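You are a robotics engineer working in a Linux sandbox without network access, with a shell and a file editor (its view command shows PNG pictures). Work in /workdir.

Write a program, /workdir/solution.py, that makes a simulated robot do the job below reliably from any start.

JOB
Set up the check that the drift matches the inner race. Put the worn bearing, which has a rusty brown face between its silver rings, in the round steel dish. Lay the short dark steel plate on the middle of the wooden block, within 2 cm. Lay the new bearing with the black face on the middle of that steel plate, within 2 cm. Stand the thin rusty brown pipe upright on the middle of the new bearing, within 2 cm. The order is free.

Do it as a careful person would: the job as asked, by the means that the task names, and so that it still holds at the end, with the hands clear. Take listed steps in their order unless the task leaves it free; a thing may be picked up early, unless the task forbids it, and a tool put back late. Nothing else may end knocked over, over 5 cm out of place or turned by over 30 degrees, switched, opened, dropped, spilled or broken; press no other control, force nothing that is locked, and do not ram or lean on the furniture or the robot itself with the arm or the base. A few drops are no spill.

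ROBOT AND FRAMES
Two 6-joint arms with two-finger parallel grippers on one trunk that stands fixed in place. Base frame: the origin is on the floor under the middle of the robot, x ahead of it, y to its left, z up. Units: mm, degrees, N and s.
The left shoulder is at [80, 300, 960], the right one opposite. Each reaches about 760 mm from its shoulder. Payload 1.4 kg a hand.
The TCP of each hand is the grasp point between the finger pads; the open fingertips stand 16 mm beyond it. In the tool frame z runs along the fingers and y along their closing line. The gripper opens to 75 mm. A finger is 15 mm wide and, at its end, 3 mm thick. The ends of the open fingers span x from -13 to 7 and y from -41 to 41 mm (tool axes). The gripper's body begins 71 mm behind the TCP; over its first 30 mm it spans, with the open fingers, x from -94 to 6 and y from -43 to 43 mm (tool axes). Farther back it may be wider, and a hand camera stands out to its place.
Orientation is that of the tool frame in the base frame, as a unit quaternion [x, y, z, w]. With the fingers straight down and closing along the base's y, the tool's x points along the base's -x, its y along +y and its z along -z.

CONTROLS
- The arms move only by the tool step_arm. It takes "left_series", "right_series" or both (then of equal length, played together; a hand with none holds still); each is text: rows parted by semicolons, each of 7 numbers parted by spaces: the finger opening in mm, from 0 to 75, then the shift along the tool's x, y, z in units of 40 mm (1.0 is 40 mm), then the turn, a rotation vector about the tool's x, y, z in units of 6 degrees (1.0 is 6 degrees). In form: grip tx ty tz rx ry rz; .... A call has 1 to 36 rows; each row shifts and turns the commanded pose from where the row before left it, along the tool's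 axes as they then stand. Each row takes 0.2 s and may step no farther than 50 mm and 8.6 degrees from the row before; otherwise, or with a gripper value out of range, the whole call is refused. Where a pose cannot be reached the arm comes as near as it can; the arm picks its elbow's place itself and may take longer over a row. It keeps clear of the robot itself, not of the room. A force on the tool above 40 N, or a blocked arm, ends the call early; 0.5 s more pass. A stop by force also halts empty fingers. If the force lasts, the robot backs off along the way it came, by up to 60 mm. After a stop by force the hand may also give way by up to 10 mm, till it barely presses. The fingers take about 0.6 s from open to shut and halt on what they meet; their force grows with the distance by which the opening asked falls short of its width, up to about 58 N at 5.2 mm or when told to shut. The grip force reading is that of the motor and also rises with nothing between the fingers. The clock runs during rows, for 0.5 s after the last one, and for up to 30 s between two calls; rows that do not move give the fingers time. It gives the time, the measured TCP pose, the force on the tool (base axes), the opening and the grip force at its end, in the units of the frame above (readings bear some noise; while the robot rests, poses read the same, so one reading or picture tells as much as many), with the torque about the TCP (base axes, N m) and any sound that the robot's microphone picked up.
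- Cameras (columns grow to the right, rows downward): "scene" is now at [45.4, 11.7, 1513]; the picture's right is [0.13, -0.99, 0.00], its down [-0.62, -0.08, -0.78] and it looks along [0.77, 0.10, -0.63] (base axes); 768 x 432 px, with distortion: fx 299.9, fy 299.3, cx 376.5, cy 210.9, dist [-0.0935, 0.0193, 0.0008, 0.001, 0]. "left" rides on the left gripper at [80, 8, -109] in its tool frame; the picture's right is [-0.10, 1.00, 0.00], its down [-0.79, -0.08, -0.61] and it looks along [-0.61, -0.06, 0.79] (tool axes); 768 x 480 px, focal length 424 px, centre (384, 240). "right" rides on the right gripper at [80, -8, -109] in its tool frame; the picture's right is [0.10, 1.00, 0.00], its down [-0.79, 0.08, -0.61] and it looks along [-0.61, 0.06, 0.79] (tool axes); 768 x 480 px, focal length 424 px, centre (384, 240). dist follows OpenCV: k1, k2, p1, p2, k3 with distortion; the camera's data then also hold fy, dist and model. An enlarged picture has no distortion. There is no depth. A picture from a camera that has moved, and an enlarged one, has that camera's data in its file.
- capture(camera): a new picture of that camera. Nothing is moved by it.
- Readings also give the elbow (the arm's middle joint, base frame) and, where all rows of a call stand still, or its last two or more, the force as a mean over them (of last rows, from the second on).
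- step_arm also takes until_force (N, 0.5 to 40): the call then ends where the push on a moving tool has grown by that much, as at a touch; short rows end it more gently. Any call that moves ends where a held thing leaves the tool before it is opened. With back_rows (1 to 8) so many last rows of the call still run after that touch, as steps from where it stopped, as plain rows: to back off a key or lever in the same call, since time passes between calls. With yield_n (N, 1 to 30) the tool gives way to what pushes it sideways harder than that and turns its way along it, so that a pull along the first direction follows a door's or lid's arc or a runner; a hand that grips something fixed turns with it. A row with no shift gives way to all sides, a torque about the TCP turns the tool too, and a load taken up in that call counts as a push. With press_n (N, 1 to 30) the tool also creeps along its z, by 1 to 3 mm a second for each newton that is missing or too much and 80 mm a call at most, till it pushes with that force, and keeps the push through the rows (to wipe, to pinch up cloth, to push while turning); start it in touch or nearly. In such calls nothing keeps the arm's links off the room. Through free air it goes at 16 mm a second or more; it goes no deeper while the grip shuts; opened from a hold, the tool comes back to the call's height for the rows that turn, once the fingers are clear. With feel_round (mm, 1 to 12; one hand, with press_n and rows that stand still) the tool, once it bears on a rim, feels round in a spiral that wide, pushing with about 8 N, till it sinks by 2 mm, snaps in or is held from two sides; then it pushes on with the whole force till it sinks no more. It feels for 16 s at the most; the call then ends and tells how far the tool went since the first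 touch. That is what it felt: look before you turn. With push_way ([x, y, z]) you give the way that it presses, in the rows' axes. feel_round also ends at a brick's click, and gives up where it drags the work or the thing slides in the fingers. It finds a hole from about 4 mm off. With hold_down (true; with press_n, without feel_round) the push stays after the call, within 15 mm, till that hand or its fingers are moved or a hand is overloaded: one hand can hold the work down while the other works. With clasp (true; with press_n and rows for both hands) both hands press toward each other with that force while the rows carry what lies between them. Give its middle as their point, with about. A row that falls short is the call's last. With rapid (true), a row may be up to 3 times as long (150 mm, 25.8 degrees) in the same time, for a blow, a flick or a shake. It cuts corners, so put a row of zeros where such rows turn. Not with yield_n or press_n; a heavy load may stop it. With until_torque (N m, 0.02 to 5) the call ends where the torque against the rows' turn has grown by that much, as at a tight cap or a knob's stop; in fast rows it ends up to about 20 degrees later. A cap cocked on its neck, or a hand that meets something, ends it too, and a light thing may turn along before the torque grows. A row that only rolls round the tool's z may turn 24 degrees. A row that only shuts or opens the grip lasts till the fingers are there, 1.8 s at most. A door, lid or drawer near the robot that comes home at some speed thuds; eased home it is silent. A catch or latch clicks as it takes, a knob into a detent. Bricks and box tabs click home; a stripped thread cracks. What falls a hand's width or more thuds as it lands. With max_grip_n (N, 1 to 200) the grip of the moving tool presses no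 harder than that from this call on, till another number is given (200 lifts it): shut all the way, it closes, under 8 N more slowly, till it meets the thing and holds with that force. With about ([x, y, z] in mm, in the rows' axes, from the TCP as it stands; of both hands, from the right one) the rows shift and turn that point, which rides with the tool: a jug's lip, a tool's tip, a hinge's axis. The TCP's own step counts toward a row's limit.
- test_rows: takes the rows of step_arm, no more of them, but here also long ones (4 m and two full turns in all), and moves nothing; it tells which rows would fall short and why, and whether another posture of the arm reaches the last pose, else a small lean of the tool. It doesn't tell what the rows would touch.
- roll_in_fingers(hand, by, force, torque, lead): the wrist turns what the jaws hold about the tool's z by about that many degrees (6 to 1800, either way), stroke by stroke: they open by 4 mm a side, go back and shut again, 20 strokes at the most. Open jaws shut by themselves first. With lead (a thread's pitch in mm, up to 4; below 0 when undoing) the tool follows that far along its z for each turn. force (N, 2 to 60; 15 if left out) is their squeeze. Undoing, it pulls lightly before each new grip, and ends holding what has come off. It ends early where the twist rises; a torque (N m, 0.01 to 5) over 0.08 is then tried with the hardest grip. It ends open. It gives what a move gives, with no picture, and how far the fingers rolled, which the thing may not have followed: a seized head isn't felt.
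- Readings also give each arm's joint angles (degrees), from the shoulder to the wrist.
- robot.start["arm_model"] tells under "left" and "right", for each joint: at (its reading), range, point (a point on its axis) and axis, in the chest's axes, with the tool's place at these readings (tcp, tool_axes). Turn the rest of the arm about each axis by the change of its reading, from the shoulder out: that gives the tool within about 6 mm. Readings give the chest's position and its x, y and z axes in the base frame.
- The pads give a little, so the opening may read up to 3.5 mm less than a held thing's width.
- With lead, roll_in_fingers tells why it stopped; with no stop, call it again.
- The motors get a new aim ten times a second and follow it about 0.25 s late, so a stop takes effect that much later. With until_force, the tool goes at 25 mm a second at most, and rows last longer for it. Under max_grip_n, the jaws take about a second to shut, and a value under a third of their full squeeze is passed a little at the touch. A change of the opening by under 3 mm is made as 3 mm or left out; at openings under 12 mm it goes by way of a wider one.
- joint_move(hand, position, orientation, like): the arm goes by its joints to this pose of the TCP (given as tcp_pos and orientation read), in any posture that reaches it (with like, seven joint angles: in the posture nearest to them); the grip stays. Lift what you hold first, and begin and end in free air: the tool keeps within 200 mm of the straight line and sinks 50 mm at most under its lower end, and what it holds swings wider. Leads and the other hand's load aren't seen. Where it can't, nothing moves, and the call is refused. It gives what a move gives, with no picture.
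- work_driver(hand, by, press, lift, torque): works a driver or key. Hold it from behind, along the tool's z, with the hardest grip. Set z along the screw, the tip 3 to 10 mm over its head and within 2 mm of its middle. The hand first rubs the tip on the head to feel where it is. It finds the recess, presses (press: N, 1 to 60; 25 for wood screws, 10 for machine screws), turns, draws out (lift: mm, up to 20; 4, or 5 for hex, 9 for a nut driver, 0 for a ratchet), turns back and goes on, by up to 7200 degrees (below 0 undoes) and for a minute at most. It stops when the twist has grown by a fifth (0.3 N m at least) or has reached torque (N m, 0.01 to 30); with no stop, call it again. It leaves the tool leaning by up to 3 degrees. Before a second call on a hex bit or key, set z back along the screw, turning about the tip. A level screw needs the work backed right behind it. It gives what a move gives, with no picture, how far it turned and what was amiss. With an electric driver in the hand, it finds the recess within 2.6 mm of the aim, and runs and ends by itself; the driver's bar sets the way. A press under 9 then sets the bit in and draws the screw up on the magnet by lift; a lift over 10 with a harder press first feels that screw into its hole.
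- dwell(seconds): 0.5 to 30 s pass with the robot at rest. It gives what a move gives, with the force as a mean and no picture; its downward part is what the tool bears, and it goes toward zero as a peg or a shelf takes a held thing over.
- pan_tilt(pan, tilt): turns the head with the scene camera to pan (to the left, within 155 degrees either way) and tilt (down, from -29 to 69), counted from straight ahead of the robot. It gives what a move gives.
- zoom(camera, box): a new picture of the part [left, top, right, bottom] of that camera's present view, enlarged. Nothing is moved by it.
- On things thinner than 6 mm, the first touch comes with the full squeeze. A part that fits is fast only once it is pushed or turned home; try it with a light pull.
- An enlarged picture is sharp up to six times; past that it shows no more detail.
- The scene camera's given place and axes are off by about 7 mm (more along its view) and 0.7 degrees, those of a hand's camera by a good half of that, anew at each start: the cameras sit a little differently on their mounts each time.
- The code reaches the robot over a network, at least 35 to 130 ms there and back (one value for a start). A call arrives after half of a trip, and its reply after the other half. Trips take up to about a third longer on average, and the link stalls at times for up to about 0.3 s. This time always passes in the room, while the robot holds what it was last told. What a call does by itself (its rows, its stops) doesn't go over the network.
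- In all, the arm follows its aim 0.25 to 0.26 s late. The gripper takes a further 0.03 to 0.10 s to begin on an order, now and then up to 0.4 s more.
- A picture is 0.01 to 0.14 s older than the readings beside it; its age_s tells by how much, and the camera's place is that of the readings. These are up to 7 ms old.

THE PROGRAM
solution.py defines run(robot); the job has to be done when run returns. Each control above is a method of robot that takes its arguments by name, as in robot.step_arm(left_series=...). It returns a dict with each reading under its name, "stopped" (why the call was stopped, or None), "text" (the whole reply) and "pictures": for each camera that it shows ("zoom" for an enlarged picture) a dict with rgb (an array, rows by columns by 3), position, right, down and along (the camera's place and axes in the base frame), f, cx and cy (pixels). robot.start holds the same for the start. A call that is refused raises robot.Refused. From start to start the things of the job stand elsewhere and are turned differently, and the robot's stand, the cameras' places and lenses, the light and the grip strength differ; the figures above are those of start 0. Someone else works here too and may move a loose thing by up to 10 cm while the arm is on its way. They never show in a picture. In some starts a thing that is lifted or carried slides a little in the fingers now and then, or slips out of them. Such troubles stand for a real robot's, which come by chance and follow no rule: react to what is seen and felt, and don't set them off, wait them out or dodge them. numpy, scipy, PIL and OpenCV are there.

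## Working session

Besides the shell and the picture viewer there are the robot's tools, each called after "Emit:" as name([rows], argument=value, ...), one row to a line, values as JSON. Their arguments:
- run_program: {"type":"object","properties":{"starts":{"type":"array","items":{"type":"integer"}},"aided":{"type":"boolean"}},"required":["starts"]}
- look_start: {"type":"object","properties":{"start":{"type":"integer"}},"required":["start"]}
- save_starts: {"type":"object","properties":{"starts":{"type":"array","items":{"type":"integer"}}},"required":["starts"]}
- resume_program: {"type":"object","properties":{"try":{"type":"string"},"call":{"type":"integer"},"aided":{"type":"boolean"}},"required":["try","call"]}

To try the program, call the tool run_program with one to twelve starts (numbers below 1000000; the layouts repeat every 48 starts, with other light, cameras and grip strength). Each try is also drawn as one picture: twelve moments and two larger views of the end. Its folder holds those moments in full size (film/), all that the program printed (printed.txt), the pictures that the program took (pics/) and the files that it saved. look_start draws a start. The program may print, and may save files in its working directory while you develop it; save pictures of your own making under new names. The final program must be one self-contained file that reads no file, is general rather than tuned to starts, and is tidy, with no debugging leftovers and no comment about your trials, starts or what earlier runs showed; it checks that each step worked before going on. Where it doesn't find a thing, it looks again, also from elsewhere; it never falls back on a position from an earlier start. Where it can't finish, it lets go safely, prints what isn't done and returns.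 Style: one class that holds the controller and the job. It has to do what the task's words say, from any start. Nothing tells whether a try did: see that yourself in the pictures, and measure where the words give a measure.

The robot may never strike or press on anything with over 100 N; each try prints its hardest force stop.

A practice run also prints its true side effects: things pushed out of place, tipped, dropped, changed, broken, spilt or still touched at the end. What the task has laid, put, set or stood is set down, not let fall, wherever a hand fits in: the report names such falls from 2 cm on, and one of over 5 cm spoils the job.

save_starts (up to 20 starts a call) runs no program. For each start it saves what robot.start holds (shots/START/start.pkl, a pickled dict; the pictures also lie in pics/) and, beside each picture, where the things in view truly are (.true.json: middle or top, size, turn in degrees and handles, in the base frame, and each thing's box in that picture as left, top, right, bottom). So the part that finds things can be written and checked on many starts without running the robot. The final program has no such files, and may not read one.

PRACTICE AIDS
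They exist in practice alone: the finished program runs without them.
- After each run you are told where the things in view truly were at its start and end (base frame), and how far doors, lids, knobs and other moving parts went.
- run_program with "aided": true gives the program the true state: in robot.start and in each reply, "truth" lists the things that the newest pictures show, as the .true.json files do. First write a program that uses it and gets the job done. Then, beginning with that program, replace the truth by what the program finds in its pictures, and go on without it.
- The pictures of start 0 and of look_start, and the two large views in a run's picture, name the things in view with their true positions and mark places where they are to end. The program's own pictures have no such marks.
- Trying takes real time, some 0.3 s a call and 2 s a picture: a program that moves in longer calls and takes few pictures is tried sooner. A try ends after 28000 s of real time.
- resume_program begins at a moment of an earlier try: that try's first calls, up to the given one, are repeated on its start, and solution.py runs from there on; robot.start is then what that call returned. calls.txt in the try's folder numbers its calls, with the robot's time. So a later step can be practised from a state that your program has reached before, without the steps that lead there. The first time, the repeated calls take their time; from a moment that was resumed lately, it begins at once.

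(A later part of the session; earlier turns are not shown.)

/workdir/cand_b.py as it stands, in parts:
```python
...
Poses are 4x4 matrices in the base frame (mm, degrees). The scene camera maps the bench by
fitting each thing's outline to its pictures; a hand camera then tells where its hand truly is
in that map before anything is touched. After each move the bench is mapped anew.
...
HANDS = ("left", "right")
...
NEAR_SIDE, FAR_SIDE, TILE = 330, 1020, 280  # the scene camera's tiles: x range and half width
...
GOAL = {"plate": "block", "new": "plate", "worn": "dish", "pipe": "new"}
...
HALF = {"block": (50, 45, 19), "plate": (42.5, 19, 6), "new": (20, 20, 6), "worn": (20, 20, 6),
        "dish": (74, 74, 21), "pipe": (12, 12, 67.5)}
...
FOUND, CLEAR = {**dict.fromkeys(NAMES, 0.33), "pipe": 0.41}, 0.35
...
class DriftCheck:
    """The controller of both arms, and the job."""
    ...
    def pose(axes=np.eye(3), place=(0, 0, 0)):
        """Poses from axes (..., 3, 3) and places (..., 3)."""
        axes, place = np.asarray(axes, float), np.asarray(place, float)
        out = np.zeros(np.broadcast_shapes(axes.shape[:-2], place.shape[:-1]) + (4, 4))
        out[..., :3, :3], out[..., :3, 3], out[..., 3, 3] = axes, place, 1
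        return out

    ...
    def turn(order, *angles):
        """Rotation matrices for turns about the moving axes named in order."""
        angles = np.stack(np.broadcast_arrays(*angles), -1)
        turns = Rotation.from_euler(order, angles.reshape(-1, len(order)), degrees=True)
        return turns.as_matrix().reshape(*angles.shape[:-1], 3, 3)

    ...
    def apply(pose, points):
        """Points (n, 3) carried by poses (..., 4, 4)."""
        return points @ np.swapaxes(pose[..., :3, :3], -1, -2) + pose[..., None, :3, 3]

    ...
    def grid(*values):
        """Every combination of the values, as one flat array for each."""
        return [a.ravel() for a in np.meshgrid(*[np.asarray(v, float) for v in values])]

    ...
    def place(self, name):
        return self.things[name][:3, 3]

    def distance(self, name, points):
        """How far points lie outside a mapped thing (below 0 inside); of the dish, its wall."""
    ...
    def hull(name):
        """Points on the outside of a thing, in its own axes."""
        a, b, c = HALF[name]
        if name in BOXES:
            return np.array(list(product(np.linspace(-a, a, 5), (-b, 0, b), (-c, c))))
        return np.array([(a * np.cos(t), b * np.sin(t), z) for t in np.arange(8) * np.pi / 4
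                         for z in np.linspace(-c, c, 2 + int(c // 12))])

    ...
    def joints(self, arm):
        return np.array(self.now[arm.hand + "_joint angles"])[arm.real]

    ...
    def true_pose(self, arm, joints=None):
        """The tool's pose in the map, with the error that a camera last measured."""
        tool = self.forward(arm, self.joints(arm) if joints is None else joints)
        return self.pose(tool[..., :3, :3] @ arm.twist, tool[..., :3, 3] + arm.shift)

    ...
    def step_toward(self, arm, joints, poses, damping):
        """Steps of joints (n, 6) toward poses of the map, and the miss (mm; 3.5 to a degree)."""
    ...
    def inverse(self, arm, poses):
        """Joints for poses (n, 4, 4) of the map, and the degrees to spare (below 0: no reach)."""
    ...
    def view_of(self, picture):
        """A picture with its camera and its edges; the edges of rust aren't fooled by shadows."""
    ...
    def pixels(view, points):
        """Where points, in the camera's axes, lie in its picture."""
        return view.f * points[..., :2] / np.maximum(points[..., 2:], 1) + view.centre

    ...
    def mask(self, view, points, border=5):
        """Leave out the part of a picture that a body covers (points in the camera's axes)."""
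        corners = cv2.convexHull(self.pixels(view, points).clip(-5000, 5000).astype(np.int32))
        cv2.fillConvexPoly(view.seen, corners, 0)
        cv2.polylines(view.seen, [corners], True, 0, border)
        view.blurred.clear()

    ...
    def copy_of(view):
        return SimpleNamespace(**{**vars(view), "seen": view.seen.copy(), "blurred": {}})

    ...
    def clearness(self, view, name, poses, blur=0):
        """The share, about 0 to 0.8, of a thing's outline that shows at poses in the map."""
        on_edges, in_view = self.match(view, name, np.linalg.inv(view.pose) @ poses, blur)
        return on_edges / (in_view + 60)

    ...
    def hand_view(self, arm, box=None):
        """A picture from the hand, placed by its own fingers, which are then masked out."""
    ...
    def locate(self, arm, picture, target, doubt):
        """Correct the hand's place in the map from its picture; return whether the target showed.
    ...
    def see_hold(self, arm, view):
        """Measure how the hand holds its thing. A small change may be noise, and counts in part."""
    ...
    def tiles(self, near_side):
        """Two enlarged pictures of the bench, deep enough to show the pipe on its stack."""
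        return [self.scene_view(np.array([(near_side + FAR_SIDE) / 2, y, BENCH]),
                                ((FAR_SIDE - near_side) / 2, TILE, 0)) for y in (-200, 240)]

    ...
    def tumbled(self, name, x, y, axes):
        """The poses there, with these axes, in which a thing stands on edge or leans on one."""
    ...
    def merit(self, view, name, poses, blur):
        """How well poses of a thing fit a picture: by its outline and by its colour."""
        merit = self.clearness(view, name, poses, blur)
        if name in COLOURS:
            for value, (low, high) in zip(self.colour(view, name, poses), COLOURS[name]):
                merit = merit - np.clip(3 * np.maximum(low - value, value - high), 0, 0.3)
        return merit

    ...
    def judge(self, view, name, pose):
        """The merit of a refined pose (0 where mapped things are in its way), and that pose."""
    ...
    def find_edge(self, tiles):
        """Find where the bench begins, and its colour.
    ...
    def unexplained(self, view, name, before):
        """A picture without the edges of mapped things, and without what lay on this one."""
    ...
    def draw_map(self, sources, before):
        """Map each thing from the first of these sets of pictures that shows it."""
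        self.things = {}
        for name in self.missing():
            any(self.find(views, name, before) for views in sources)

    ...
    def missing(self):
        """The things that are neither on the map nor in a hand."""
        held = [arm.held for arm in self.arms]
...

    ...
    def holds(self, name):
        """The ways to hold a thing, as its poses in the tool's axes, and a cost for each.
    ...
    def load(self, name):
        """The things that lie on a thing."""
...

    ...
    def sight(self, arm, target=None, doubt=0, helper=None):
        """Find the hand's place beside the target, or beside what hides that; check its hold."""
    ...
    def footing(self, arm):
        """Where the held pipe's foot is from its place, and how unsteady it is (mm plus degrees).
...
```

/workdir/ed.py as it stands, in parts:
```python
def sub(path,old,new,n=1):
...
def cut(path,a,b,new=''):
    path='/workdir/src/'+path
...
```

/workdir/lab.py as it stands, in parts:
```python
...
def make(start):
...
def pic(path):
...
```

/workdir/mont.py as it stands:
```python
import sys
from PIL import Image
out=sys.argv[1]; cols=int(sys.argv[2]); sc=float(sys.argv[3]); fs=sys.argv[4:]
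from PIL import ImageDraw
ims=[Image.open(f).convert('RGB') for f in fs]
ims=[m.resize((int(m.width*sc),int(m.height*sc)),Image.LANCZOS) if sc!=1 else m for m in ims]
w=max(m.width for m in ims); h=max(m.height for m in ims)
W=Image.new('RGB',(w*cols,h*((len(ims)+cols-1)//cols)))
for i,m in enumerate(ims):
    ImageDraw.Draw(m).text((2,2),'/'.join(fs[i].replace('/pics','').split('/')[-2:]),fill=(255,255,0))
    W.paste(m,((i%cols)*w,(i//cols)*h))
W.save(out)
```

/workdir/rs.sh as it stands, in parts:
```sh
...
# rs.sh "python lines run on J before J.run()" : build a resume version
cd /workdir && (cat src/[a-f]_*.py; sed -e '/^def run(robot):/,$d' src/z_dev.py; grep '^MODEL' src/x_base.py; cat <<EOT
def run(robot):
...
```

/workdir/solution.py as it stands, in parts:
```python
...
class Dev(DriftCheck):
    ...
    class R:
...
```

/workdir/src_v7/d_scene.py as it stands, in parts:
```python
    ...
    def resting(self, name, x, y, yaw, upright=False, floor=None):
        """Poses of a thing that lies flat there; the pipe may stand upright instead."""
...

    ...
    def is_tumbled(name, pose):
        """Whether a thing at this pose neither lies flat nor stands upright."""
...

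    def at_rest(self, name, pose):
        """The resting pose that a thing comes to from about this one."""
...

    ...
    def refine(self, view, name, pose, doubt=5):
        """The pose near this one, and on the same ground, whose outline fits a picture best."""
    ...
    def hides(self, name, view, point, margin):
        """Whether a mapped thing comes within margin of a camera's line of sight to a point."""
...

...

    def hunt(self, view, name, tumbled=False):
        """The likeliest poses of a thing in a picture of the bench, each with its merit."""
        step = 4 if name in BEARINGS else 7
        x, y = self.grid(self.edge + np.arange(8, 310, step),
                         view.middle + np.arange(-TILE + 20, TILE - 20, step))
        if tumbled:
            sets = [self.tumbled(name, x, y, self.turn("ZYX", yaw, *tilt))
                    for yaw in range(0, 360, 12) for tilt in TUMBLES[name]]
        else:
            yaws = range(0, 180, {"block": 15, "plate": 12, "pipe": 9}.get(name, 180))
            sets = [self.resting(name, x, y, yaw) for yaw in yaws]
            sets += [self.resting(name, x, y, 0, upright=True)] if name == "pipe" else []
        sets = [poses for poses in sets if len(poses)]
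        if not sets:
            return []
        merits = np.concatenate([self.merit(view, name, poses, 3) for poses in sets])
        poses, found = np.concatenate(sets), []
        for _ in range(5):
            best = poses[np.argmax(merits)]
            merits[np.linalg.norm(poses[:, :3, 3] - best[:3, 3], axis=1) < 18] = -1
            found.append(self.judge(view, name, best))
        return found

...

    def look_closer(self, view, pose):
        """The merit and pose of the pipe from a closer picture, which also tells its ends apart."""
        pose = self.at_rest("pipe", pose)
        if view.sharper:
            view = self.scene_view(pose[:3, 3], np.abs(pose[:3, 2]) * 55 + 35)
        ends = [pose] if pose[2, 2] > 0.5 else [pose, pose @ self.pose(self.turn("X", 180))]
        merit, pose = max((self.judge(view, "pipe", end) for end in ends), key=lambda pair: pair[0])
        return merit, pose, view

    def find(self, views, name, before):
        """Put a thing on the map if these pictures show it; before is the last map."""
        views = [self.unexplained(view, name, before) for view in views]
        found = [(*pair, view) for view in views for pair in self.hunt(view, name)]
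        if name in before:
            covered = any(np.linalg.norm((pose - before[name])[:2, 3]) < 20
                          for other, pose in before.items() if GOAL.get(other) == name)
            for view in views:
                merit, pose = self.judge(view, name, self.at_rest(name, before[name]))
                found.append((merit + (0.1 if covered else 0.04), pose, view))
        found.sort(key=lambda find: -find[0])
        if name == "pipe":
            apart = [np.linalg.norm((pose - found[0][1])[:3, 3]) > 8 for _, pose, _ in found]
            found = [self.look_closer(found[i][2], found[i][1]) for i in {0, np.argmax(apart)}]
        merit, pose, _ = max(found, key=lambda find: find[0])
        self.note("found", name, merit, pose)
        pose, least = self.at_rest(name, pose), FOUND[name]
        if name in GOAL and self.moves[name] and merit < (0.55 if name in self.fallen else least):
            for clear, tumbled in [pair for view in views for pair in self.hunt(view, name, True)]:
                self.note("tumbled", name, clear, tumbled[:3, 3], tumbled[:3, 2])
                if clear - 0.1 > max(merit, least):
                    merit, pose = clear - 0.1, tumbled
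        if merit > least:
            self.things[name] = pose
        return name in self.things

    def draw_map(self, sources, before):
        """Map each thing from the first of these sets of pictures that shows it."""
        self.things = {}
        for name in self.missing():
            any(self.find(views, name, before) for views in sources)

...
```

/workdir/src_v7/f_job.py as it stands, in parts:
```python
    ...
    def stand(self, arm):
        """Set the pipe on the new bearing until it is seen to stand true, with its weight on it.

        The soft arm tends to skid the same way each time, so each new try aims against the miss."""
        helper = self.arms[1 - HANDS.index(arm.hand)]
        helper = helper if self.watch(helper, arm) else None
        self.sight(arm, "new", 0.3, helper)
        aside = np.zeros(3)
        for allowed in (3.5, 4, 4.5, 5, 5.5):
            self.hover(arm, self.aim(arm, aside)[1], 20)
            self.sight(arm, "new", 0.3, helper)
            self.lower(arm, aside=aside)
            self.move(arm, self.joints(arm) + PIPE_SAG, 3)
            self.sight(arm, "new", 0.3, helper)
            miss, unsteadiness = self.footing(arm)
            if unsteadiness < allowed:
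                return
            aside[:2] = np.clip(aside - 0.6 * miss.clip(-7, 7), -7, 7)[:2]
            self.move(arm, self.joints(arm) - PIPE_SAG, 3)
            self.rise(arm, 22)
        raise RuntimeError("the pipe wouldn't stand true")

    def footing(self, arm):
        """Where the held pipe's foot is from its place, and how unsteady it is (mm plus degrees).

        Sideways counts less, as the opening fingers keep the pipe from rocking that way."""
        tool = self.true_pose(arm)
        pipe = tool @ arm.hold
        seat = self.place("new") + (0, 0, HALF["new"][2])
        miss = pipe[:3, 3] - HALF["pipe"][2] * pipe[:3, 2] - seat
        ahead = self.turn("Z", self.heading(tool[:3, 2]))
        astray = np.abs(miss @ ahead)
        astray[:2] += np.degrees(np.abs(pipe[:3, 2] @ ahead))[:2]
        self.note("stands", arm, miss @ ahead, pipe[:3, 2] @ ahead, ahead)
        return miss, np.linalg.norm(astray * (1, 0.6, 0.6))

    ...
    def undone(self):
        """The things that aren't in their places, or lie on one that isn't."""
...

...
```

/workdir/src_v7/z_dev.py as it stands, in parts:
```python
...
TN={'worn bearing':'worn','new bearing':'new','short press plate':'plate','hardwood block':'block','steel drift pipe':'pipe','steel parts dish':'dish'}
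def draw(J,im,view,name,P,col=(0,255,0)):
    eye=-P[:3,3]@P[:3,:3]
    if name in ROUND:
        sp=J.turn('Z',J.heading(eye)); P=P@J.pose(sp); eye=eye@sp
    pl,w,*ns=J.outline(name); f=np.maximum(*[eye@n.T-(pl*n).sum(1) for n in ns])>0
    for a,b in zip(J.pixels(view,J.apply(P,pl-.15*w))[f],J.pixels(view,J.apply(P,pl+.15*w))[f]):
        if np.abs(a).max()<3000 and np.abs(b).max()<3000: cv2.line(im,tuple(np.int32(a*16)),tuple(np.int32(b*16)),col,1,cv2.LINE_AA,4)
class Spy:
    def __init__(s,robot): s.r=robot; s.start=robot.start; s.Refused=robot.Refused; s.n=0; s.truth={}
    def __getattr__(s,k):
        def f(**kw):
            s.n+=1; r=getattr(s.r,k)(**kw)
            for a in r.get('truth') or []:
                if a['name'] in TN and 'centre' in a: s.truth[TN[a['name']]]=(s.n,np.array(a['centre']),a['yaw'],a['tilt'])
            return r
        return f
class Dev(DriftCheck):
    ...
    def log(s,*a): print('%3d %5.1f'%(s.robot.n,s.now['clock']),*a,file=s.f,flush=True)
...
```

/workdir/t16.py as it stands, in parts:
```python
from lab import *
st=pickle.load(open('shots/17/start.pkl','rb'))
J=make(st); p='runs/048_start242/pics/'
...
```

```bash
cd /workdir; cat > rp.py <<'EOT'
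"""Offline replay of the sights of a try from its saved pictures."""
from lab import *
exec(open('src/z_dev.py').read().split('class Spy')[0].split("def draw")[0])
class Replay(DriftCheck):
    def __init__(s,d,seed=0):
        st=pickle.load(open('shots/17/start.pkl','rb')); s.d=d+'/pics/'; s.queue=[]
        s.verbose=True
        DriftCheck.__init__(s,types.SimpleNamespace(start=st,zoom=s.zoom_,capture=s.capture_))
        s.now=dict(st); s.random=np.random.default_rng(seed)
    def feed(s,*names): s.queue=list(names)
    def next(s,cam,kind):
        p=pic(s.d+s.queue.pop(0)+'_'+kind)
        if cam in HANDS:
            arm=s.arms[HANDS.index(cam)]; tool=s.view_of(p).pose@np.linalg.inv(arm.mount)
            tw,sh=arm.twist,arm.shift; arm.twist,arm.shift=np.eye(3),np.zeros(3)
            q=s.inverse(arm,tool[None])[0][0]
            for _ in range(5): q=q+s.step_toward(arm,q[None],tool[None],1)[0][0]
            arm.twist,arm.shift=tw,sh
            a=np.array(s.now[cam+'_joint angles'],float); a[arm.real]=q; s.now[cam+'_joint angles']=a
        return {'pictures':{kind:p}}
    def zoom_(s,camera,box): return s.next(camera,'zoom')
    def capture_(s,camera): return s.next(camera,camera)
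    def scene_view(s,mid,half):
        v=s.view_of(pic(s.d+s.queue.pop(0)+'_zoom')); v.middle,v.bench,v.sharper=mid[1],s.bench_colour,True; return v
    def note(s,what,*a):
        if not s.verbose: return
        rv=lambda R: Rotation.from_matrix(R).as_rotvec(degrees=True)
        if what=='located': print('   loc',a[0].hand,a[2],'%.2f'%a[3],rv(a[0].twist),a[0].shift)
        if what=='hold': print('   hold',len(a[1]),'%.2f'%a[3],a[2])
        if what=='stands': print('  STANDS foot',a[1],'tilt',a[2][:2]*57.3)
EOT
cat > t17.py <<'EOT'
from rp import *
import sys
for seed in range(4):
    J=Replay('runs/048_start238',seed); L,R=J.arms; J.verbose=seed<2
    J.feed('008','009'); J.find_edge(J.tiles(NEAR_SIDE))
    J.feed('283','284','285','286'); J.draw_map([J.tiles(500)],{})
    J.now['left_finger_gap']=75; J.now['right_finger_gap']=75
    J.feed('017','021'); J.hand_view(L); J.hand_view(R)
    J.now['right_finger_gap']=50; J.feed('288','292'); J.hand_view(R); J.hand_view(R)
    if seed==0: print({n:J.place(n).round(1) for n in J.things},R.mount_errors,L.mount_errors)
    J.things.pop('pipe'); J.now['right_finger_gap']=23.6; R.held='pipe'
    H=J.holds('pipe')[0]; v=(J.feed('307'),J.hand_view(R))[1]
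    R.hold=H[np.argmax(J.clearness(v,'pipe',J.true_pose(R)@H,3))]
    if seed==0: print(R.hold)
    J.see_hold(R,v); J.see_hold(R,v)
    J.feed('310'); J.sight(R,'block',0.9)
    J.feed('317'); J.locate(L,J.hand_view(L),'block',1.3)
    for a,b in (('318','319'),('323','324'),('329','330')):
        J.feed(a,b); J.sight(R,'new',0.3,L); print(seed,a,J.footing(R))
EOT
python3 t17.py
```

```text
{'block': array([ 701.1, -136.7,  879. ]), 'dish': array([669.3, 249.7, 881. ]), 'plate': array([ 709.7, -134.4,  904. ]), 'new': array([ 713.5, -131.1,  916. ]), 'worn': array([674.4, 253.8, 880. ]), 'pipe': array([ 593.7, -299.6,  873. ])} [array([-7.7,  2.7, 11.7]), array([-5.3,  1.6,  6.2]), array([-5.8,  1.7,  7.4])] [array([-5. , -2.2,  3.1])]
[[ -0.6   0.   -0.8 -24.5]
 [  0.    1.    0.    0. ]
 [  0.8   0.   -0.6  -9.7]
 [  0.    0.    0.    1. ]]
   hold 1 0.65 [ 1.1 -0.3 -1.8  0.2 -0.3 -0.2]
   hold 1 0.65 [ 0.7 -0.2 -1.3  0.1 -0.6 -0.1]
   loc right block 0.64 [-1.6 -2.2  0.3] [ 28.4 -11.8   6.9]
   hold 1 0.69 [-1.3  0.   3.2  0.2  1.5 -0.1]
   loc left block 0.55 [ 1.4  3.6 -2.8] [31.6 -3.9 -0.5]
   loc right new 0.67 [-2.6 -1.4 -0.1] [ 26.1 -11.5   7.9]
   loc left new 0.58 [ 2.1  3.6 -2.4] [34.9 -0.6 -1.5]
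   hold 2 0.70 [-0.4 -0.1  1.5 -0.1  0.8  0.2]
  STANDS foot [ 3.5  1.5 15.9] tilt [-2.3 -0. ]
0 318 (array([ 2.8,  2.6, 15.9]), np.float64(11.222887468711935))
   loc right new 0.70 [-2.5 -1.7  0.2] [ 27.3 -12.9   7. ]
   loc left new 0.57 [ 2.2  3.6 -2.4] [35.1 -0.6 -1.7]
   hold 2 0.70 [ 0.1 -0.1 -0.5  0.2  0.1 -0.7]
  STANDS foot [ 0.7 -2.  16.7] tilt [-1.6  0.5]
0 323 (array([ 1.3, -1.7, 16.7]), np.float64(10.399732999988009))
   loc right new 0.54 [-2.9 -2.6 -0.4] [ 28.8 -12.5   6.6]
   loc left new 0.46 [ 2.   3.5 -2.4] [33.9  0.  -1.1]
   hold 2 0.60 [ 1.2 -0.3 -1.6  0.4  0.6 -0.6]
  STANDS foot [ 3.3 -1.6  0.1] tilt [-1.   1.4]
0 329 (array([ 3.6, -0.4,  0.1]), np.float64(4.601015268079524))
   hold 1 0.65 [ 1.2 -0.5 -2.2  0.  -0.5 -0.3]
   hold 1 0.65 [ 0.7 -0.2 -1.2  0.  -0.5 -0. ]
   loc right block 0.64 [-1.6 -2.2  0.3] [ 28.3 -11.8   6.9]
   hold 1 0.69 [-1.6  0.2  4.   0.4  2.1 -0.4]
   loc left block 0.55 [ 1.5  3.6 -2.8] [31.8 -3.9 -0.7]
   loc right new 0.67 [-2.5 -1.5 -0.1] [ 26.5 -11.5   7.7]
   loc left new 0.53 [ 2.   3.6 -2.4] [34.7 -0.7 -1.8]
   hold 2 0.70 [-0.5 -0.1  1.5  0.1  0.1 -0.2]
  STANDS foot [ 3.8  1.3 15.8] tilt [-2.5  0.6]
1 318 (array([ 3.1,  2.5, 15.8]), np.float64(11.436901381811348))
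   loc right new 0.70 [-2.5 -1.7  0.1] [ 27.6 -12.9   6.9]
   loc left new 0.57 [ 2.2  3.5 -2.3] [35.2 -0.5 -1.8]
   hold 2 0.69 [ 0.1  0.  -0.6 -0.   0.3  0.1]
  STANDS foot [ 0.8 -2.  16.7] tilt [-1.6  0.5]
1 323 (array([ 1.4, -1.6, 16.7]), np.float64(10.37092304007848))
   loc right new 0.53 [-2.6 -3.  -0.1] [ 28.6 -12.7   6.7]
   loc left new 0.45 [ 2.1  3.5 -2.4] [34.4 -0.3 -1.9]
   hold 2 0.60 [ 1.5 -0.4 -0.9  0.4  1.2 -0.2]
  STANDS foot [ 3.5 -1.6 -0.3] tilt [-0.8  0.9]
1 329 (array([ 3.8, -0.4, -0.3]), np.float64(4.537221239201802))
2 318 (array([ 3.3,  2.7, 15.7]), np.float64(11.455706617159011))
2 323 (array([ 1.4, -1.7, 16.6]), np.float64(10.339820700858137))
2 329 (array([ 4.2, -0. , -0.3]), np.float64(5.103071864117919))Traceback (most recent call last):
  File "/workdir/t17.py", line 16, in <module>
    J.feed('310'); J.sight(R,'block',0.9)
                   ~~~~~~~^^^^^^^^^^^^^^^
  File "sol", line 1157, in sight
RuntimeError: the block isn't seen where it was
```

Emit:
save_starts(starts=[238,242])

```text
shots/238: start.pkl, pics/000_scene.true.json, pics/000_right.true.json, pics/000_left.true.json
shots/242: start.pkl, pics/000_scene.true.json, pics/000_right.true.json, pics/000_left.true.json
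```

```bash
cd /workdir; sed -i "s#st=pickle.load(open('shots/17/start.pkl','rb')); s.d#st=pickle.load(open('shots/%s/start.pkl'%d.split('start')[1],'rb')); s.d#" rp.py; sed -i "s/J.verbose=seed<2/J.verbose=seed<1/; s/range(4)/range(8)/; s/print(seed,a,J.footing(R))/a=='329' and print(seed,a,J.footing(R))/; s/J.sight(R,'block',0.9)/J.sight(R,'block',1.4)/" t17.py; python3 t17.py
```

```text
{'block': array([ 701.1, -136.7,  879. ]), 'dish': array([669.3, 249.7, 881. ]), 'plate': array([ 709.7, -134.4,  904. ]), 'new': array([ 713.5, -131.1,  916. ]), 'worn': array([674.4, 253.8, 880. ]), 'pipe': array([ 593.7, -299.6,  873. ])} [array([-9.3,  3.2, 11.9]), array([-6.6,  1.8,  6.3]), array([-6.9,  1.9,  7.1])] [array([-6.1, -2.5,  3.9])]
[[ -0.7   0.   -0.8 -22.8]
 [  0.    1.    0.    0. ]
 [  0.8   0.   -0.7 -11.6]
 [  0.    0.    0.    1. ]]
   hold 1 0.66 [ 1.1 -0.5 -2.4  0.3  1.  -0.3]
   hold 1 0.66 [ 0.4 -0.2 -0.8  0.   0.3 -0.1]
   loc right block 0.64 [-1.6 -2.1  0.2] [ 28.  -12.2   5.9]
   hold 1 0.68 [-3.   0.1  6.3  0.3  4.4 -0.2]
   loc left block 0.55 [ 1.5  3.6 -2.9] [30.9 -2.7 -0.4]
   loc right new 0.67 [-2.5 -1.5 -0.1] [ 26.1 -11.8   6.7]
   loc left new 0.53 [ 2.1  3.6 -2.4] [34.   0.4 -1.5]
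   hold 2 0.69 [-0.1 -0.1  0.5  0.2  0.5 -0.3]
   loc right new 0.70 [-2.5 -1.7  0.1] [ 27.1 -13.2   5.9]
   loc left new 0.59 [ 2.1  3.6 -2.7] [32.5  2.8 -0.3]
   hold 2 0.69 [ 0.2  0.  -0.9  0.2  0.7  0.1]
   loc right new 0.54 [-2.9 -2.6 -0.4] [ 28.3 -12.9   5.6]
   loc left new 0.47 [ 1.9  3.6 -2.5] [32.6  0.8 -0.8]
   hold 2 0.60 [ 1.6 -0.2 -2.   0.4  0.2 -0.4]
  STANDS foot [ 2.4 -1.4  0.2] tilt [-1.   1.1]
0 329 (array([ 2.7, -0.5,  0.2]), np.float64(3.7263931959010046))
1 329 (array([ 3.5, -0.2, -0.2]), np.float64(4.0848678778455785))
2 329 (array([ 4. , -0.3, -0. ]), np.float64(4.90848649773275))Traceback (most recent call last):
  File "/workdir/t17.py", line 16, in <module>
    J.feed('310'); J.sight(R,'block',1.4)
                   ~~~~~~~^^^^^^^^^^^^^^^
  File "sol", line 1157, in sight
RuntimeError: the block isn't seen where it was
```

```bash
cd /workdir; cat > t18.py <<'EOT'
from rp import *
J=Replay('runs/048_start242',0); L,R=J.arms; J.verbose=False
J.feed('008','009'); J.find_edge(J.tiles(NEAR_SIDE))
J.feed('239','240','241','242'); tiles=J.tiles(500); J.draw_map([tiles],{})
flat=J.things.pop('pipe')
J.feed('241'); close=J.scene_view(np.zeros(3),0)
print('flat',J.merit(close,'pipe',flat[None],0),J.merit(tiles[0],'pipe',flat[None],0),flat[:3,3],flat[:3,2]*57)
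v=J.unexplained(tiles[0],'pipe',{})
t=time.time()
x,y=J.grid(flat[0,3]+np.arange(-60,61,5),flat[1,3]+np.arange(-60,61,5))
res=[]
for tilt in (50,60,70,80,100,110,120,130):
    poses=np.concatenate([J.tumbled('pipe',x,y,J.turn('ZYX',yaw,tilt,0)) for yaw in range(0,360,6)])
    m=J.merit(v,'pipe',poses,3); b=poses[np.argmax(m)]
    m1,p1=J.judge(v,'pipe',b); m2,p2=J.judge(close,'pipe',p1)
    print(tilt,'%.2f %.2f %.2f'%(m.max(),m1,m2),p2[:3,3],p2[:3,2]*57,J.merit(close,'pipe',p2[None],0)); res.append((J.merit(close,'pipe',p2[None],0)[0],p2))
print(time.time()-t)
im=close.rgb.astype(np.uint8).copy(); draw(J,im,close,'pipe',np.linalg.inv(close.pose)@flat)
im2=close.rgb.astype(np.uint8).copy(); draw(J,im2,close,'pipe',np.linalg.inv(close.pose)@max(res,key=lambda r:r[0])[1])
im3=cv2.imread('runs/048_start242/pics/245_right.png')[:,:,::-1]
cv2.imwrite('v/a.png',np.vstack([im,im2,im3])[:,:,::-1])
EOT
python3 t18.py
```

```text
flat [0.6] [0.5] [ 610.7 -141.2  873. ] [20.3 53.3  1. ]
50 0.47 0.43 0.42 [ 585.2 -116.1  908.5] [-14.8  44.3  32.6] [0.4]
60 0.57 0.50 0.45 [ 589.7 -130.1  898.3] [-2.4 52.  23.3] [0.5]
70 0.66 0.57 0.59 [ 592.4 -136.3  893.2] [ 3.3 53.8 18.5] [0.6]
80 0.64 0.56 0.56 [ 610.8 -141.6  872.7] [-21.5 -52.8   0.6] [0.6]
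100 0.65 0.56 0.55 [ 611.  -141.2  872.8] [21.7 52.7 -0.7] [0.6]
110 0.67 0.61 0.65 [ 590.  -135.9  895.7] [ -0.6 -53.1 -20.7] [0.7]
120 0.59 0.48 0.64 [ 588.6 -136.   897.1] [  1.  -52.6 -22. ] [0.6]
130 0.46 0.41 0.40 [ 580.7 -124.8  909.6] [ 16.4 -42.9 -33.8] [0.4]
9.332406282424927
```

View /workdir/v/a.png

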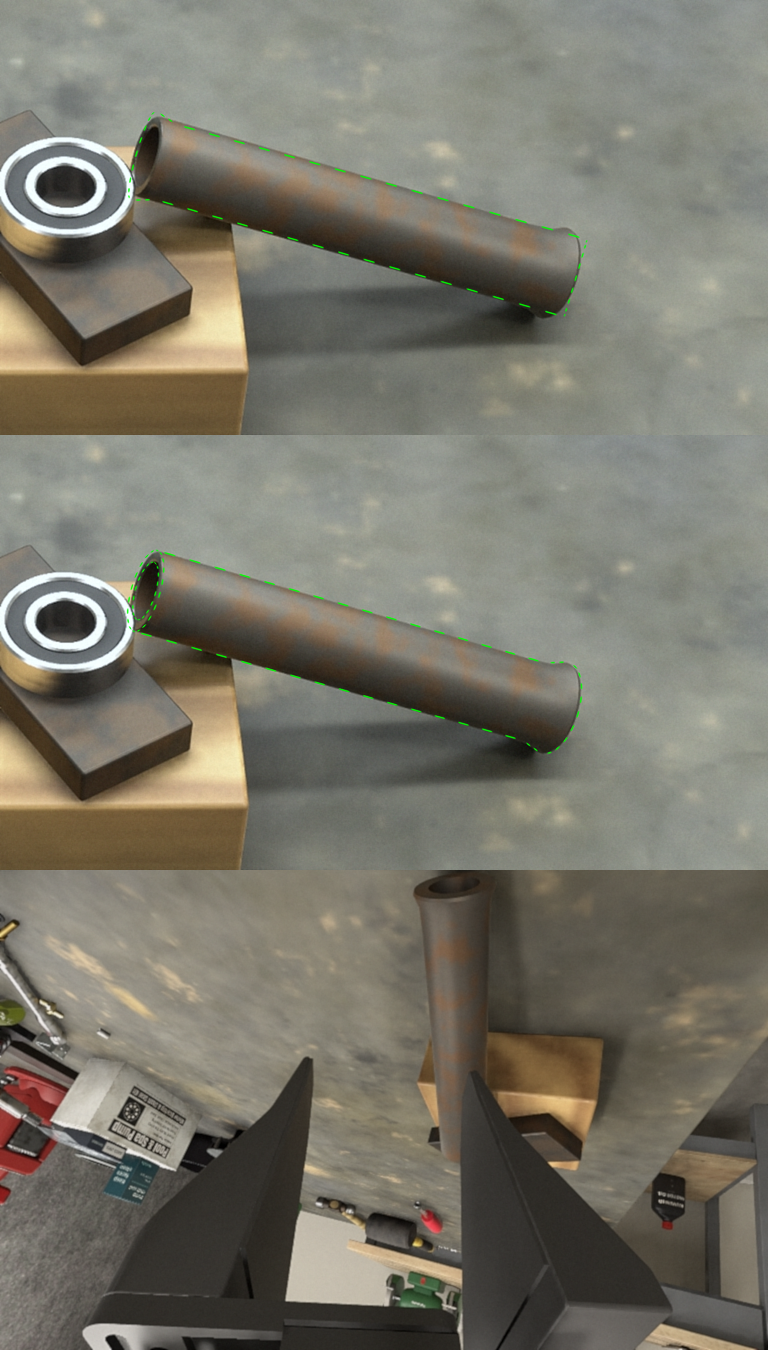

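```bash
cd /workdir; cat ed.py; grep -n "def hides" -A110 src/d_scene.py | sed -n 1,125p | grep -n "note" ; grep -n "hides(" src/*.py
```

```text
def sub(path,old,new,n=1):
    path='/workdir/src/'+path if '/' not in path else path
    s=open(path).read(); assert s.count(old)>=1,(path,old); open(path,'w').write(s.replace(old,new,n))
def cut(path,a,b,new=''):
    path='/workdir/src/'+path
    s=open(path).read(); i=s.index(a); j=s.index(b,i) if b else len(s); open(path,'w').write(s[:i]+new+s[j:])
95:197-        self.note("found", name, merit, pose)
99:201-                self.note("tumbled", name, clear, tumbled[:3, 3], tumbled[:3, 2])
src/d_scene.py:103:    def hides(self, name, view, point, margin):
src/d_scene.py:114:            hidden = other == "block" and self.hides(other, view, pose[:3, 3], -3)
src/f_job.py:17:                      and self.hides(name, view, self.place(target), 6)]
```

```bash
cd /workdir; python3 - <<'EOT'
from ed import *
cut('d_scene.py','    def hides(self','    def hunt(self','''    def hides(self, name, view, points, margin):
        """Whether a mapped thing comes within margin of a camera's lines of sight to points."""
        ways = view.pose[:3, 3] - points
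        ways /= np.linalg.norm(ways, axis=-1, keepdims=True)
        sights = points + np.multiply.outer(np.arange(25, 90, 5), ways)
        return self.distance(name, sights).min(0) < margin

    def judge(self, view, name, pose):
        """The merit of a refined pose (0 where mapped things are in its way), and that pose.

        Edges don't count for it where a mapped thing would hide them."""
        pose, bare = self.refine(view, name, pose), self.copy_of(view)
        body = np.vstack([self.apply(pose, self.hull(name)), pose[:3, 3]])
        for other in self.things.keys() - {name}:
            hidden = self.hides(other, view, body, -3)
            if (other == "block" and hidden[-1]) or self.distance(other, body).min() < -4:
                return 0, pose
            if other != "dish" and hidden.any():
                cover = np.linalg.inv(view.pose) @ self.things[other]
                self.mask(bare, self.apply(cover, self.hull(other)), 1)
        bare.edges, bare.rust = (edges * bare.seen[..., None] for edges in (view.edges, view.rust))
        bare.seen = view.seen
        return self.merit(bare, name, pose[None], 0)[0], pose

''')
sub('d_scene.py','''        for _ in range(5):
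            best = poses[np.argmax(merits)]
            merits[np.linalg.norm(poses[:, :3, 3] - best[:3, 3], axis=1) < 18] = -1
''','''        for _ in range(8 if tumbled else 5):
            best = poses[np.argmax(merits)]
            alike = poses[:, :3, 2] @ best[:3, 2] > 0.97 if tumbled else True
            merits[alike & (np.linalg.norm(poses[:, :3, 3] - best[:3, 3], axis=1) < 18)] = -1
''')
print(open('src/d_scene.py').read().split('    def look_closer')[1].split('    def draw_map')[0])
EOT
```

```text
(self, view, pose):
        """The merit and pose of the pipe from a closer picture, which also tells its ends apart."""
        pose = self.at_rest("pipe", pose)
        if view.sharper:
            view = self.scene_view(pose[:3, 3], np.abs(pose[:3, 2]) * 55 + 35)
        ends = [pose] if pose[2, 2] > 0.5 else [pose, pose @ self.pose(self.turn("X", 180))]
        merit, pose = max((self.judge(view, "pipe", end) for end in ends), key=lambda pair: pair[0])
        return merit, pose, view

    def find(self, views, name, before):
        """Put a thing on the map if these pictures show it; before is the last map."""
        views = [self.unexplained(view, name, before) for view in views]
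        found = [(*pair, view) for view in views for pair in self.hunt(view, name)]
        if name in before:
            covered = any(np.linalg.norm((pose - before[name])[:2, 3]) < 20
                          for other, pose in before.items() if GOAL.get(other) == name)
            for view in views:
                merit, pose = self.judge(view, name, self.at_rest(name, before[name]))
                found.append((merit + (0.1 if covered else 0.04), pose, view))
        found.sort(key=lambda find: -find[0])
        if name == "pipe":
            apart = [np.linalg.norm((pose - found[0][1])[:3, 3]) > 8 for _, pose, _ in found]
            found = [self.look_closer(found[i][2], found[i][1]) for i in {0, np.argmax(apart)}]
        merit, pose, _ = max(found, key=lambda find: find[0])
        self.note("found", name, merit, pose)
        pose, least = self.at_rest(name, pose), FOUND[name]
        if name in GOAL and self.moves[name] and merit < (0.55 if name in self.fallen else least):
            for clear, tumbled in [pair for view in views for pair in self.hunt(view, name, True)]:
                self.note("tumbled", name, clear, tumbled[:3, 3], tumbled[:3, 2])
                if clear - 0.1 > max(merit, least):
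                    merit, pose = clear - 0.1, tumbled
        if merit > least:
            self.things[name] = pose
        return name in self.things
```

```bash
cd /workdir; python3 - <<'EOT'
from ed import *
cut('d_scene.py','    def look_closer(self','    def draw_map(self','''    def look_closer(self, view, pose):
        """The merit and pose of the pipe from a closer picture, which also tells its ends apart."""
        pose = pose if self.is_tumbled("pipe", pose) else self.at_rest("pipe", pose)
        if view.sharper:
            view = self.scene_view(pose[:3, 3], np.abs(pose[:3, 2]) * 55 + 35)
        ends = [pose] if pose[2, 2] > 0.7 else [pose, pose @ self.pose(self.turn("X", 180))]
        return max((self.judge(view, "pipe", end) for end in ends), key=lambda pair: pair[0])

    def likeliest(self, name, found):
        """The merit and pose of the best find. The pipe's best two are looked at more closely.

        Upright pipes in one line of sight look alike; the one on the new bearing is likelier."""
        def rank(find):
            below = find[1][:3, 3] - (0, 0, HALF[name][2] + 2)
            stacked = name == "pipe" and "new" in self.things and self.distance("new", below) < 0
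            return find[0] + (0.1 if stacked else 0)

        found = sorted(found, key=rank, reverse=True)
        if name == "pipe":
            apart = [np.linalg.norm((pose - found[0][1])[:3, 3]) > 8 for _, pose, _ in found]
            found = [self.look_closer(found[i][2], found[i][1]) for i in {0, np.argmax(apart)}]
        return max(found, key=rank)[:2]

    def find(self, views, name, before):
        """Put a thing on the map if these pictures show it; before is the last map."""
        views = [self.unexplained(view, name, before) for view in views]
        found = [(*pair, view) for view in views for pair in self.hunt(view, name)]
        if name in before:
            covered = any(np.linalg.norm((pose - before[name])[:2, 3]) < 20
                          for other, pose in before.items() if GOAL.get(other) == name)
            for view in views:
                merit, pose = self.judge(view, name, self.at_rest(name, before[name]))
                found.append((merit + (0.1 if covered else 0.04), pose, view))
        merit, pose = self.likeliest(name, found)
        self.note("found", name, merit, pose)
        pose, least = self.at_rest(name, pose), FOUND[name]
        if name in before and before[name][2, 3] - pose[2, 3] > 20:
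            self.fallen.add(name)
        if name in GOAL and self.moves[name] and merit < (0.55 if name in self.fallen else least):
            found = [(*pair, view) for view in views for pair in self.hunt(view, name, True)]
            clear, tumbled = self.likeliest(name, found) if found else (0, None)
            self.note("tumbled", name, clear, *(tumbled[:3, [3, 2]].T if found else ()))
            if clear - 0.1 > max(merit, least):
                merit, pose = clear - 0.1, tumbled
        if merit > least:
            self.things[name] = pose
        return name in self.things

''')
sub('f_job.py','''        Sideways counts less, as the opening fingers keep the pipe from rocking that way."""''','''        Ahead counts most, as the opening fingers keep the pipe from rocking sideways."""''')
sub('f_job.py','astray * (1, 0.6, 0.6)','astray * (1.4, 0.6, 0.6)')
sub('f_job.py','for allowed in (3.5, 4, 4.5, 5, 5.5):','for allowed in (3.3, 3.7, 4.2, 4.8, 5.5):')
EOT
cat > t19.py <<'EOT'
from rp import *
for seed in range(3):
    J=Replay('runs/048_start242',seed); L,R=J.arms; J.verbose=False
    J.feed('008','009'); J.find_edge(J.tiles(NEAR_SIDE))
    J.feed('176','177','178','179'); J.draw_map([J.tiles(500)],{})
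    J.moves['pipe']=2; J.things['pipe']=J.resting('pipe',*(J.place('new')[:2]+(0,-2)),0,True)
    J.note=lambda w,*a: w in('found','tumbled') and a[0]=='pipe' and print('  ',w,'%.2f'%a[1],a[2][:3,3] if w=='found' else a[2:])
    J.feed('229','230','231','232'); J.draw_map([J.tiles(500)],J.things); print(J.place('pipe'),J.undone())
    t=time.time()
    J.feed('239','240','241','242','241','242'); J.draw_map([J.tiles(500)],J.things); print(J.place('pipe'),J.things['pipe'][:3,2]*57,time.time()-t)
EOT
python3 t19.py; ls t*.py; grep -l draw_map t*.py s*.py; 
```

```text
   found 0.57 [576.7 -51.4 989.5]
[576.7 -51.4 989.5] []
   found 0.52 [ 610.7 -141.2  873. ]
   tumbled 0.65 (array([ 590.1, -135.9,  895.6]), array([-0. , -0.9, -0.4]))
[ 590.1 -135.9  895.6] [ -0.6 -53.1 -20.6] 37.96125388145447
   found 0.57 [576.7 -51.4 989.5]
[576.7 -51.4 989.5] []
   found 0.51 [ 610.7 -141.2  873. ]
   tumbled 0.65 (array([ 590. , -136. ,  895.7]), array([-0. , -0.9, -0.4]))
[ 590.  -136.   895.7] [ -0.5 -53.1 -20.8] 37.64156150817871
   found 0.57 [576.7 -51.4 989.5]
[576.7 -51.4 989.5] []
   found 0.51 [ 610.7 -141.2  873. ]
   tumbled 0.66 (array([ 590.3, -136. ,  895.4]), array([-0. , -0.9, -0.4]))
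[ 590.3 -136.   895.4] [ -0.6 -53.1 -20.6] 37.9948365688324
t1.py
t10.py
t11.py
t12.py
t13.py
t14.py
t15.py
t16.py
t17.py
t18.py
t19.py
t2.py
t3.py
t4.py
t5.py
t6.py
t7.py
t8.py
t9.py
tab.py
t16.py
t17.py
t18.py
t19.py
t5.py
t6.py
solution.py
```

```bash
cd /workdir; sed -i 's/(0.55 if name in self.fallen else least)/(0.6 if name in self.fallen else least)/' src/d_scene.py; nproc; cat > t20.py <<'EOT'
"""Replay all surveys of dev runs and compare with their logs."""
import os; os.environ['OMP_NUM_THREADS']='1'
from lab import *
import re,sys,multiprocessing as mp
cv2.setNumThreads(1)
def one(d):
    st=pickle.load(open('shots/17/start.pkl','rb')); J=make(st)
    zs=sorted(f[:-4] for f in glob.glob(d+'/pics/*_zoom.png'))
    ps=[(int(os.path.basename(f)[:3]),f,json.load(open(f+'.json'))) for f in zs]
    ps=[p for p in ps if p[2]['position'][2]>1400]
    groups=[]
    for p in ps:
        if p[2]['f']<1100 and (not groups or len(groups[-1][0])==2): groups.append(([p],[]))
        elif p[2]['f']<1100: groups[-1][0].append(p)
        else: groups[-1][1].append(p)
    def V(p,mid):
        v=J.view_of(pic(p[1])); v.middle,v.bench,v.sharper=mid,J.bench_colour,True; return v
    J.find_edge([V(p,m) for p,m in zip(groups[0][0],(-200,240))])
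    logs=[l for l in open(d+'/log.txt') if ' survey ' in l]; out=[]
    if len(logs)!=len(groups)-1: return ['%s count %d %d'%(d,len(logs),len(groups)-1)]
    for (tiles,closer),l in zip(groups[1:],logs):
        def sv(mid,half):
            vs=[V(p,mid[1]) for p in closer+tiles]
            off=[np.linalg.norm(J.pixels(v,J.apply(np.linalg.inv(v.pose),mid[None]))[0]-(384,217))+(0 if v.f>1100 else 150) for v in vs]
            return vs[np.argmin(off)]
        J.scene_view=sv
        J.draw_map([[V(p,m) for p,m in zip(tiles,(-200,240))]],J.things)
        for n,m,p in re.findall(r'(\w+) (-?\d\.\d\d) \[(.*?)\]',l):
            p=np.array(p.split(),float)
            if n not in J.things or np.linalg.norm(J.place(n)-p)>4: out.append('%s %s %s log %s %s now %s'%(d,l[:9],n,m,p,J.place(n) if n in J.things else None))
    return out+['%s ok %d undone %s'%(d,len(logs),J.undone())]
if __name__=='__main__':
    ds=[d for pat in sys.argv[1:] for d in sorted(glob.glob('runs/%s_start*'%pat))]
    with mp.Pool(os.cpu_count()) as P:
        for r in P.imap(one,ds): print('\n'.join(r),flush=True)
EOT
timeout 570 python3 t20.py 044 045
```

```text
2
runs/044_start212 186 323.9 pipe log 0.56 [627. -78. 990.] now None
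runs/044_start212 ok 6 undone ['pipe']
runs/044_start213 232 373.6 new log 0.51 [654.  -6. 916.] now None
runs/044_start213 232 373.6 pipe log 0.61 [651.  -3. 990.] now [668.   -3.  977.5]
runs/044_start213 ok 6 undone ['new', 'pipe']
runs/044_start214 231 407.6 new log 0.52 [685. -79. 916.] now None
runs/044_start214 231 407.6 pipe log 0.64 [679. -80. 990.] now [696.4 -82.5 977.5]
runs/044_start214 ok 7 undone ['new', 'pipe']
runs/044_start215 209 358.3 new log 0.50 [624. -60. 916.] now None
runs/044_start215 209 358.3 pipe log 0.64 [622. -60. 990.] now [637.2 -61.9 977.5]
runs/044_start215 ok 6 undone ['new', 'pipe']
runs/044_start216 431 639.8 pipe log 0.63 [634.  19. 990.] now [617.7  18.6 989.5]
runs/044_start216 ok 9 undone []
runs/044_start217 231 402.5 new log 0.52 [602. -70. 916.] now None
runs/044_start217 231 402.5 pipe log 0.50 [599. -66. 990.] now [615.  -68.3 977.5]
runs/044_start217 ok 7 undone ['new', 'pipe']
runs/044_start218 ok 8 undone []
runs/044_start219 ok 8 undone []
runs/044_start220 ok 7 undone []
runs/044_start221 ok 7 undone []
runs/044_start222 192 345.4 new log 0.45 [552. -53. 916.] now None
runs/044_start222 192 345.4 pipe log 0.66 [553. -54. 990.] now [566.6 -55.4 977.5]
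runs/044_start222 ok 6 undone ['new', 'pipe']
runs/044_start223 ok 7 undone []
runs/045_start216 198 344.8 pipe log 0.63 [619.  12. 990.] now None
runs/045_start216 ok 6 undone ['pipe']
runs/045_start224 ok 7 undone []
runs/045_start225 ok 6 undone []
runs/045_start226 ok 6 undone []
runs/045_start227 ok 7 undone []
runs/045_start228 241 451.3 pipe log 0.67 [631. -99. 990.] now [ 646.7 -102.   977.5]
runs/045_start228 ok 8 undone ['pipe']
runs/045_start229 ok 6 undone []
runs/045_start230 ok 6 undone []
runs/045_start231 164 314.4 dish log 0.51 [660.  82. 881.] now [663.5  78.7 881. ]
runs/045_start231 ok 7 undone []
runs/045_start232 288 857.5 new log 0.53 [631. -96. 916.] now None
runs/045_start232 288 857.5 pipe log 0.69 [631. -96. 990.] now [646.9 -98.  977.5]
runs/045_start232 ok 14 undone ['new', 'worn', 'pipe']
runs/045_start233 245 468.5 new log 0.54 [ 686. -189.  916.] now None
runs/045_start233 245 468.5 pipe log 0.69 [ 687. -186.  990.] now [ 704.7 -191.5  977.5]
runs/045_start233 ok 8 undone ['new', 'pipe']
runs/045_start234 ok 7 undone []
```

```bash
cd /workdir; python3 - <<'EOT'
s=open('t20.py').read()
s=s.replace('''        J.scene_view=sv
''','''        J.scene_view=sv
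        for n,m,p in re.findall(r'(\\w+) (-?\\d\\.\\d\\d) \\[(.*?)\\]',l):
            p=np.array(p.split(),float)
            if n in J.things and n!='plate' and p[2]>875 and np.linalg.norm(J.place(n)-p)>15: J.things[n]=J.pose(place=p+np.r_[J.random.normal(size=2)*3,0])
''')
open('t20.py','w').write(s)
EOT
timeout 575 python3 t20.py 044 045
```

```text
runs/044_start212 ok 6 undone []
runs/044_start213 ok 6 undone []
runs/044_start214 ok 7 undone []
runs/044_start215 ok 6 undone []
runs/044_start216 431 639.8 pipe log 0.63 [634.  19. 990.] now [617.7  18.6 989.5]
runs/044_start216 ok 9 undone []
runs/044_start217 ok 7 undone []
runs/044_start218 ok 8 undone []
runs/044_start219 ok 8 undone []
runs/044_start220 ok 7 undone []
runs/044_start221 ok 7 undone []
runs/044_start222 ok 6 undone []
runs/044_start223 ok 7 undone []
runs/045_start216 ok 6 undone []
runs/045_start224 ok 7 undone []
runs/045_start225 ok 6 undone []
runs/045_start226 ok 6 undone []
runs/045_start227 ok 7 undone []
runs/045_start228 ok 8 undone []
runs/045_start229 ok 6 undone []
runs/045_start230 ok 6 undone []
runs/045_start231 ok 7 undone []
runs/045_start232 ok 14 undone ['worn']
runs/045_start233 ok 8 undone []
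runs/045_start234 ok 7 undone []
```

```bash
cd /workdir; cat > t21.py <<'EOT'
from rp import *
J=Replay('runs/048_start238',0); L,R=J.arms; J.verbose=False
J.feed('008','009'); J.find_edge(J.tiles(NEAR_SIDE)); print(J.edge)
J.note=lambda w,*a: w in('found',) and print('  ',a[0],'%.2f'%a[1],a[2][:3,3],end='')
for f in (('010','011','012','014'),('170','171','172','173'),('198','199','200','202'),('236','237','238','240'),('283','284','285','286')):
    J.feed(*f); J.draw_map([J.tiles(500)],J.things); print(J.missing())
EOT
python3 t21.py; p=runs/048_start238/pics; python3 mont.py v/m1.png 2 0.9 $p/236_zoom.png $p/237_zoom.png $p/238_zoom.png $p/240_zoom.png
```

```text
554.0
   block 0.48 [ 701.1 -136.8  879. ]   dish 0.41 [669.4 249.9 881. ]   plate 0.61 [ 572.6 -147.6  866. ]   new 0.61 [633.3   4.9 866. ]   worn 0.56 [722.6  -4.3 866. ]   pipe 0.48 [ 598.7 -243.5  873. ][]
   block 0.47 [ 700.9 -136.8  879. ]   dish 0.45 [669.4 250.1 881. ]   plate 0.52 [ 709.7 -134.3  904. ]   new 0.53 [ 713.9 -131.1  916. ]   worn 0.53 [674.6 254.1 880. ]   pipe 0.49 [ 596.6 -243.6  873. ][]
   block 0.58 [ 701.1 -136.6  879. ]   dish 0.51 [669.3 250.1 881. ]   plate 0.64 [ 709.8 -134.6  904. ]   new 0.58 [ 713.6 -131.   916. ]   worn 0.56 [674.4 253.7 880. ]   pipe 0.44 [ 610.7 -300.8  873. ][]
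   block 0.58 [ 700.5 -136.2  879. ]   dish 0.50 [669.3 250.2 881. ]   plate 0.67 [ 710.1 -134.5  904. ]   new 0.57 [ 713.5 -131.1  916. ]   worn 0.56 [674.5 254.1 880. ]   pipe 0.39 [ 606.3 -303.5  873. ]['pipe']
   block 0.59 [ 700.3 -136.2  879. ]   dish 0.52 [669.3 249.7 881. ]   plate 0.66 [ 710.4 -134.   904. ]   new 0.56 [ 713.5 -131.   916. ]   worn 0.55 [674.5 254.1 880. ]   pipe 0.44 [ 593.7 -299.7  873. ][]
```

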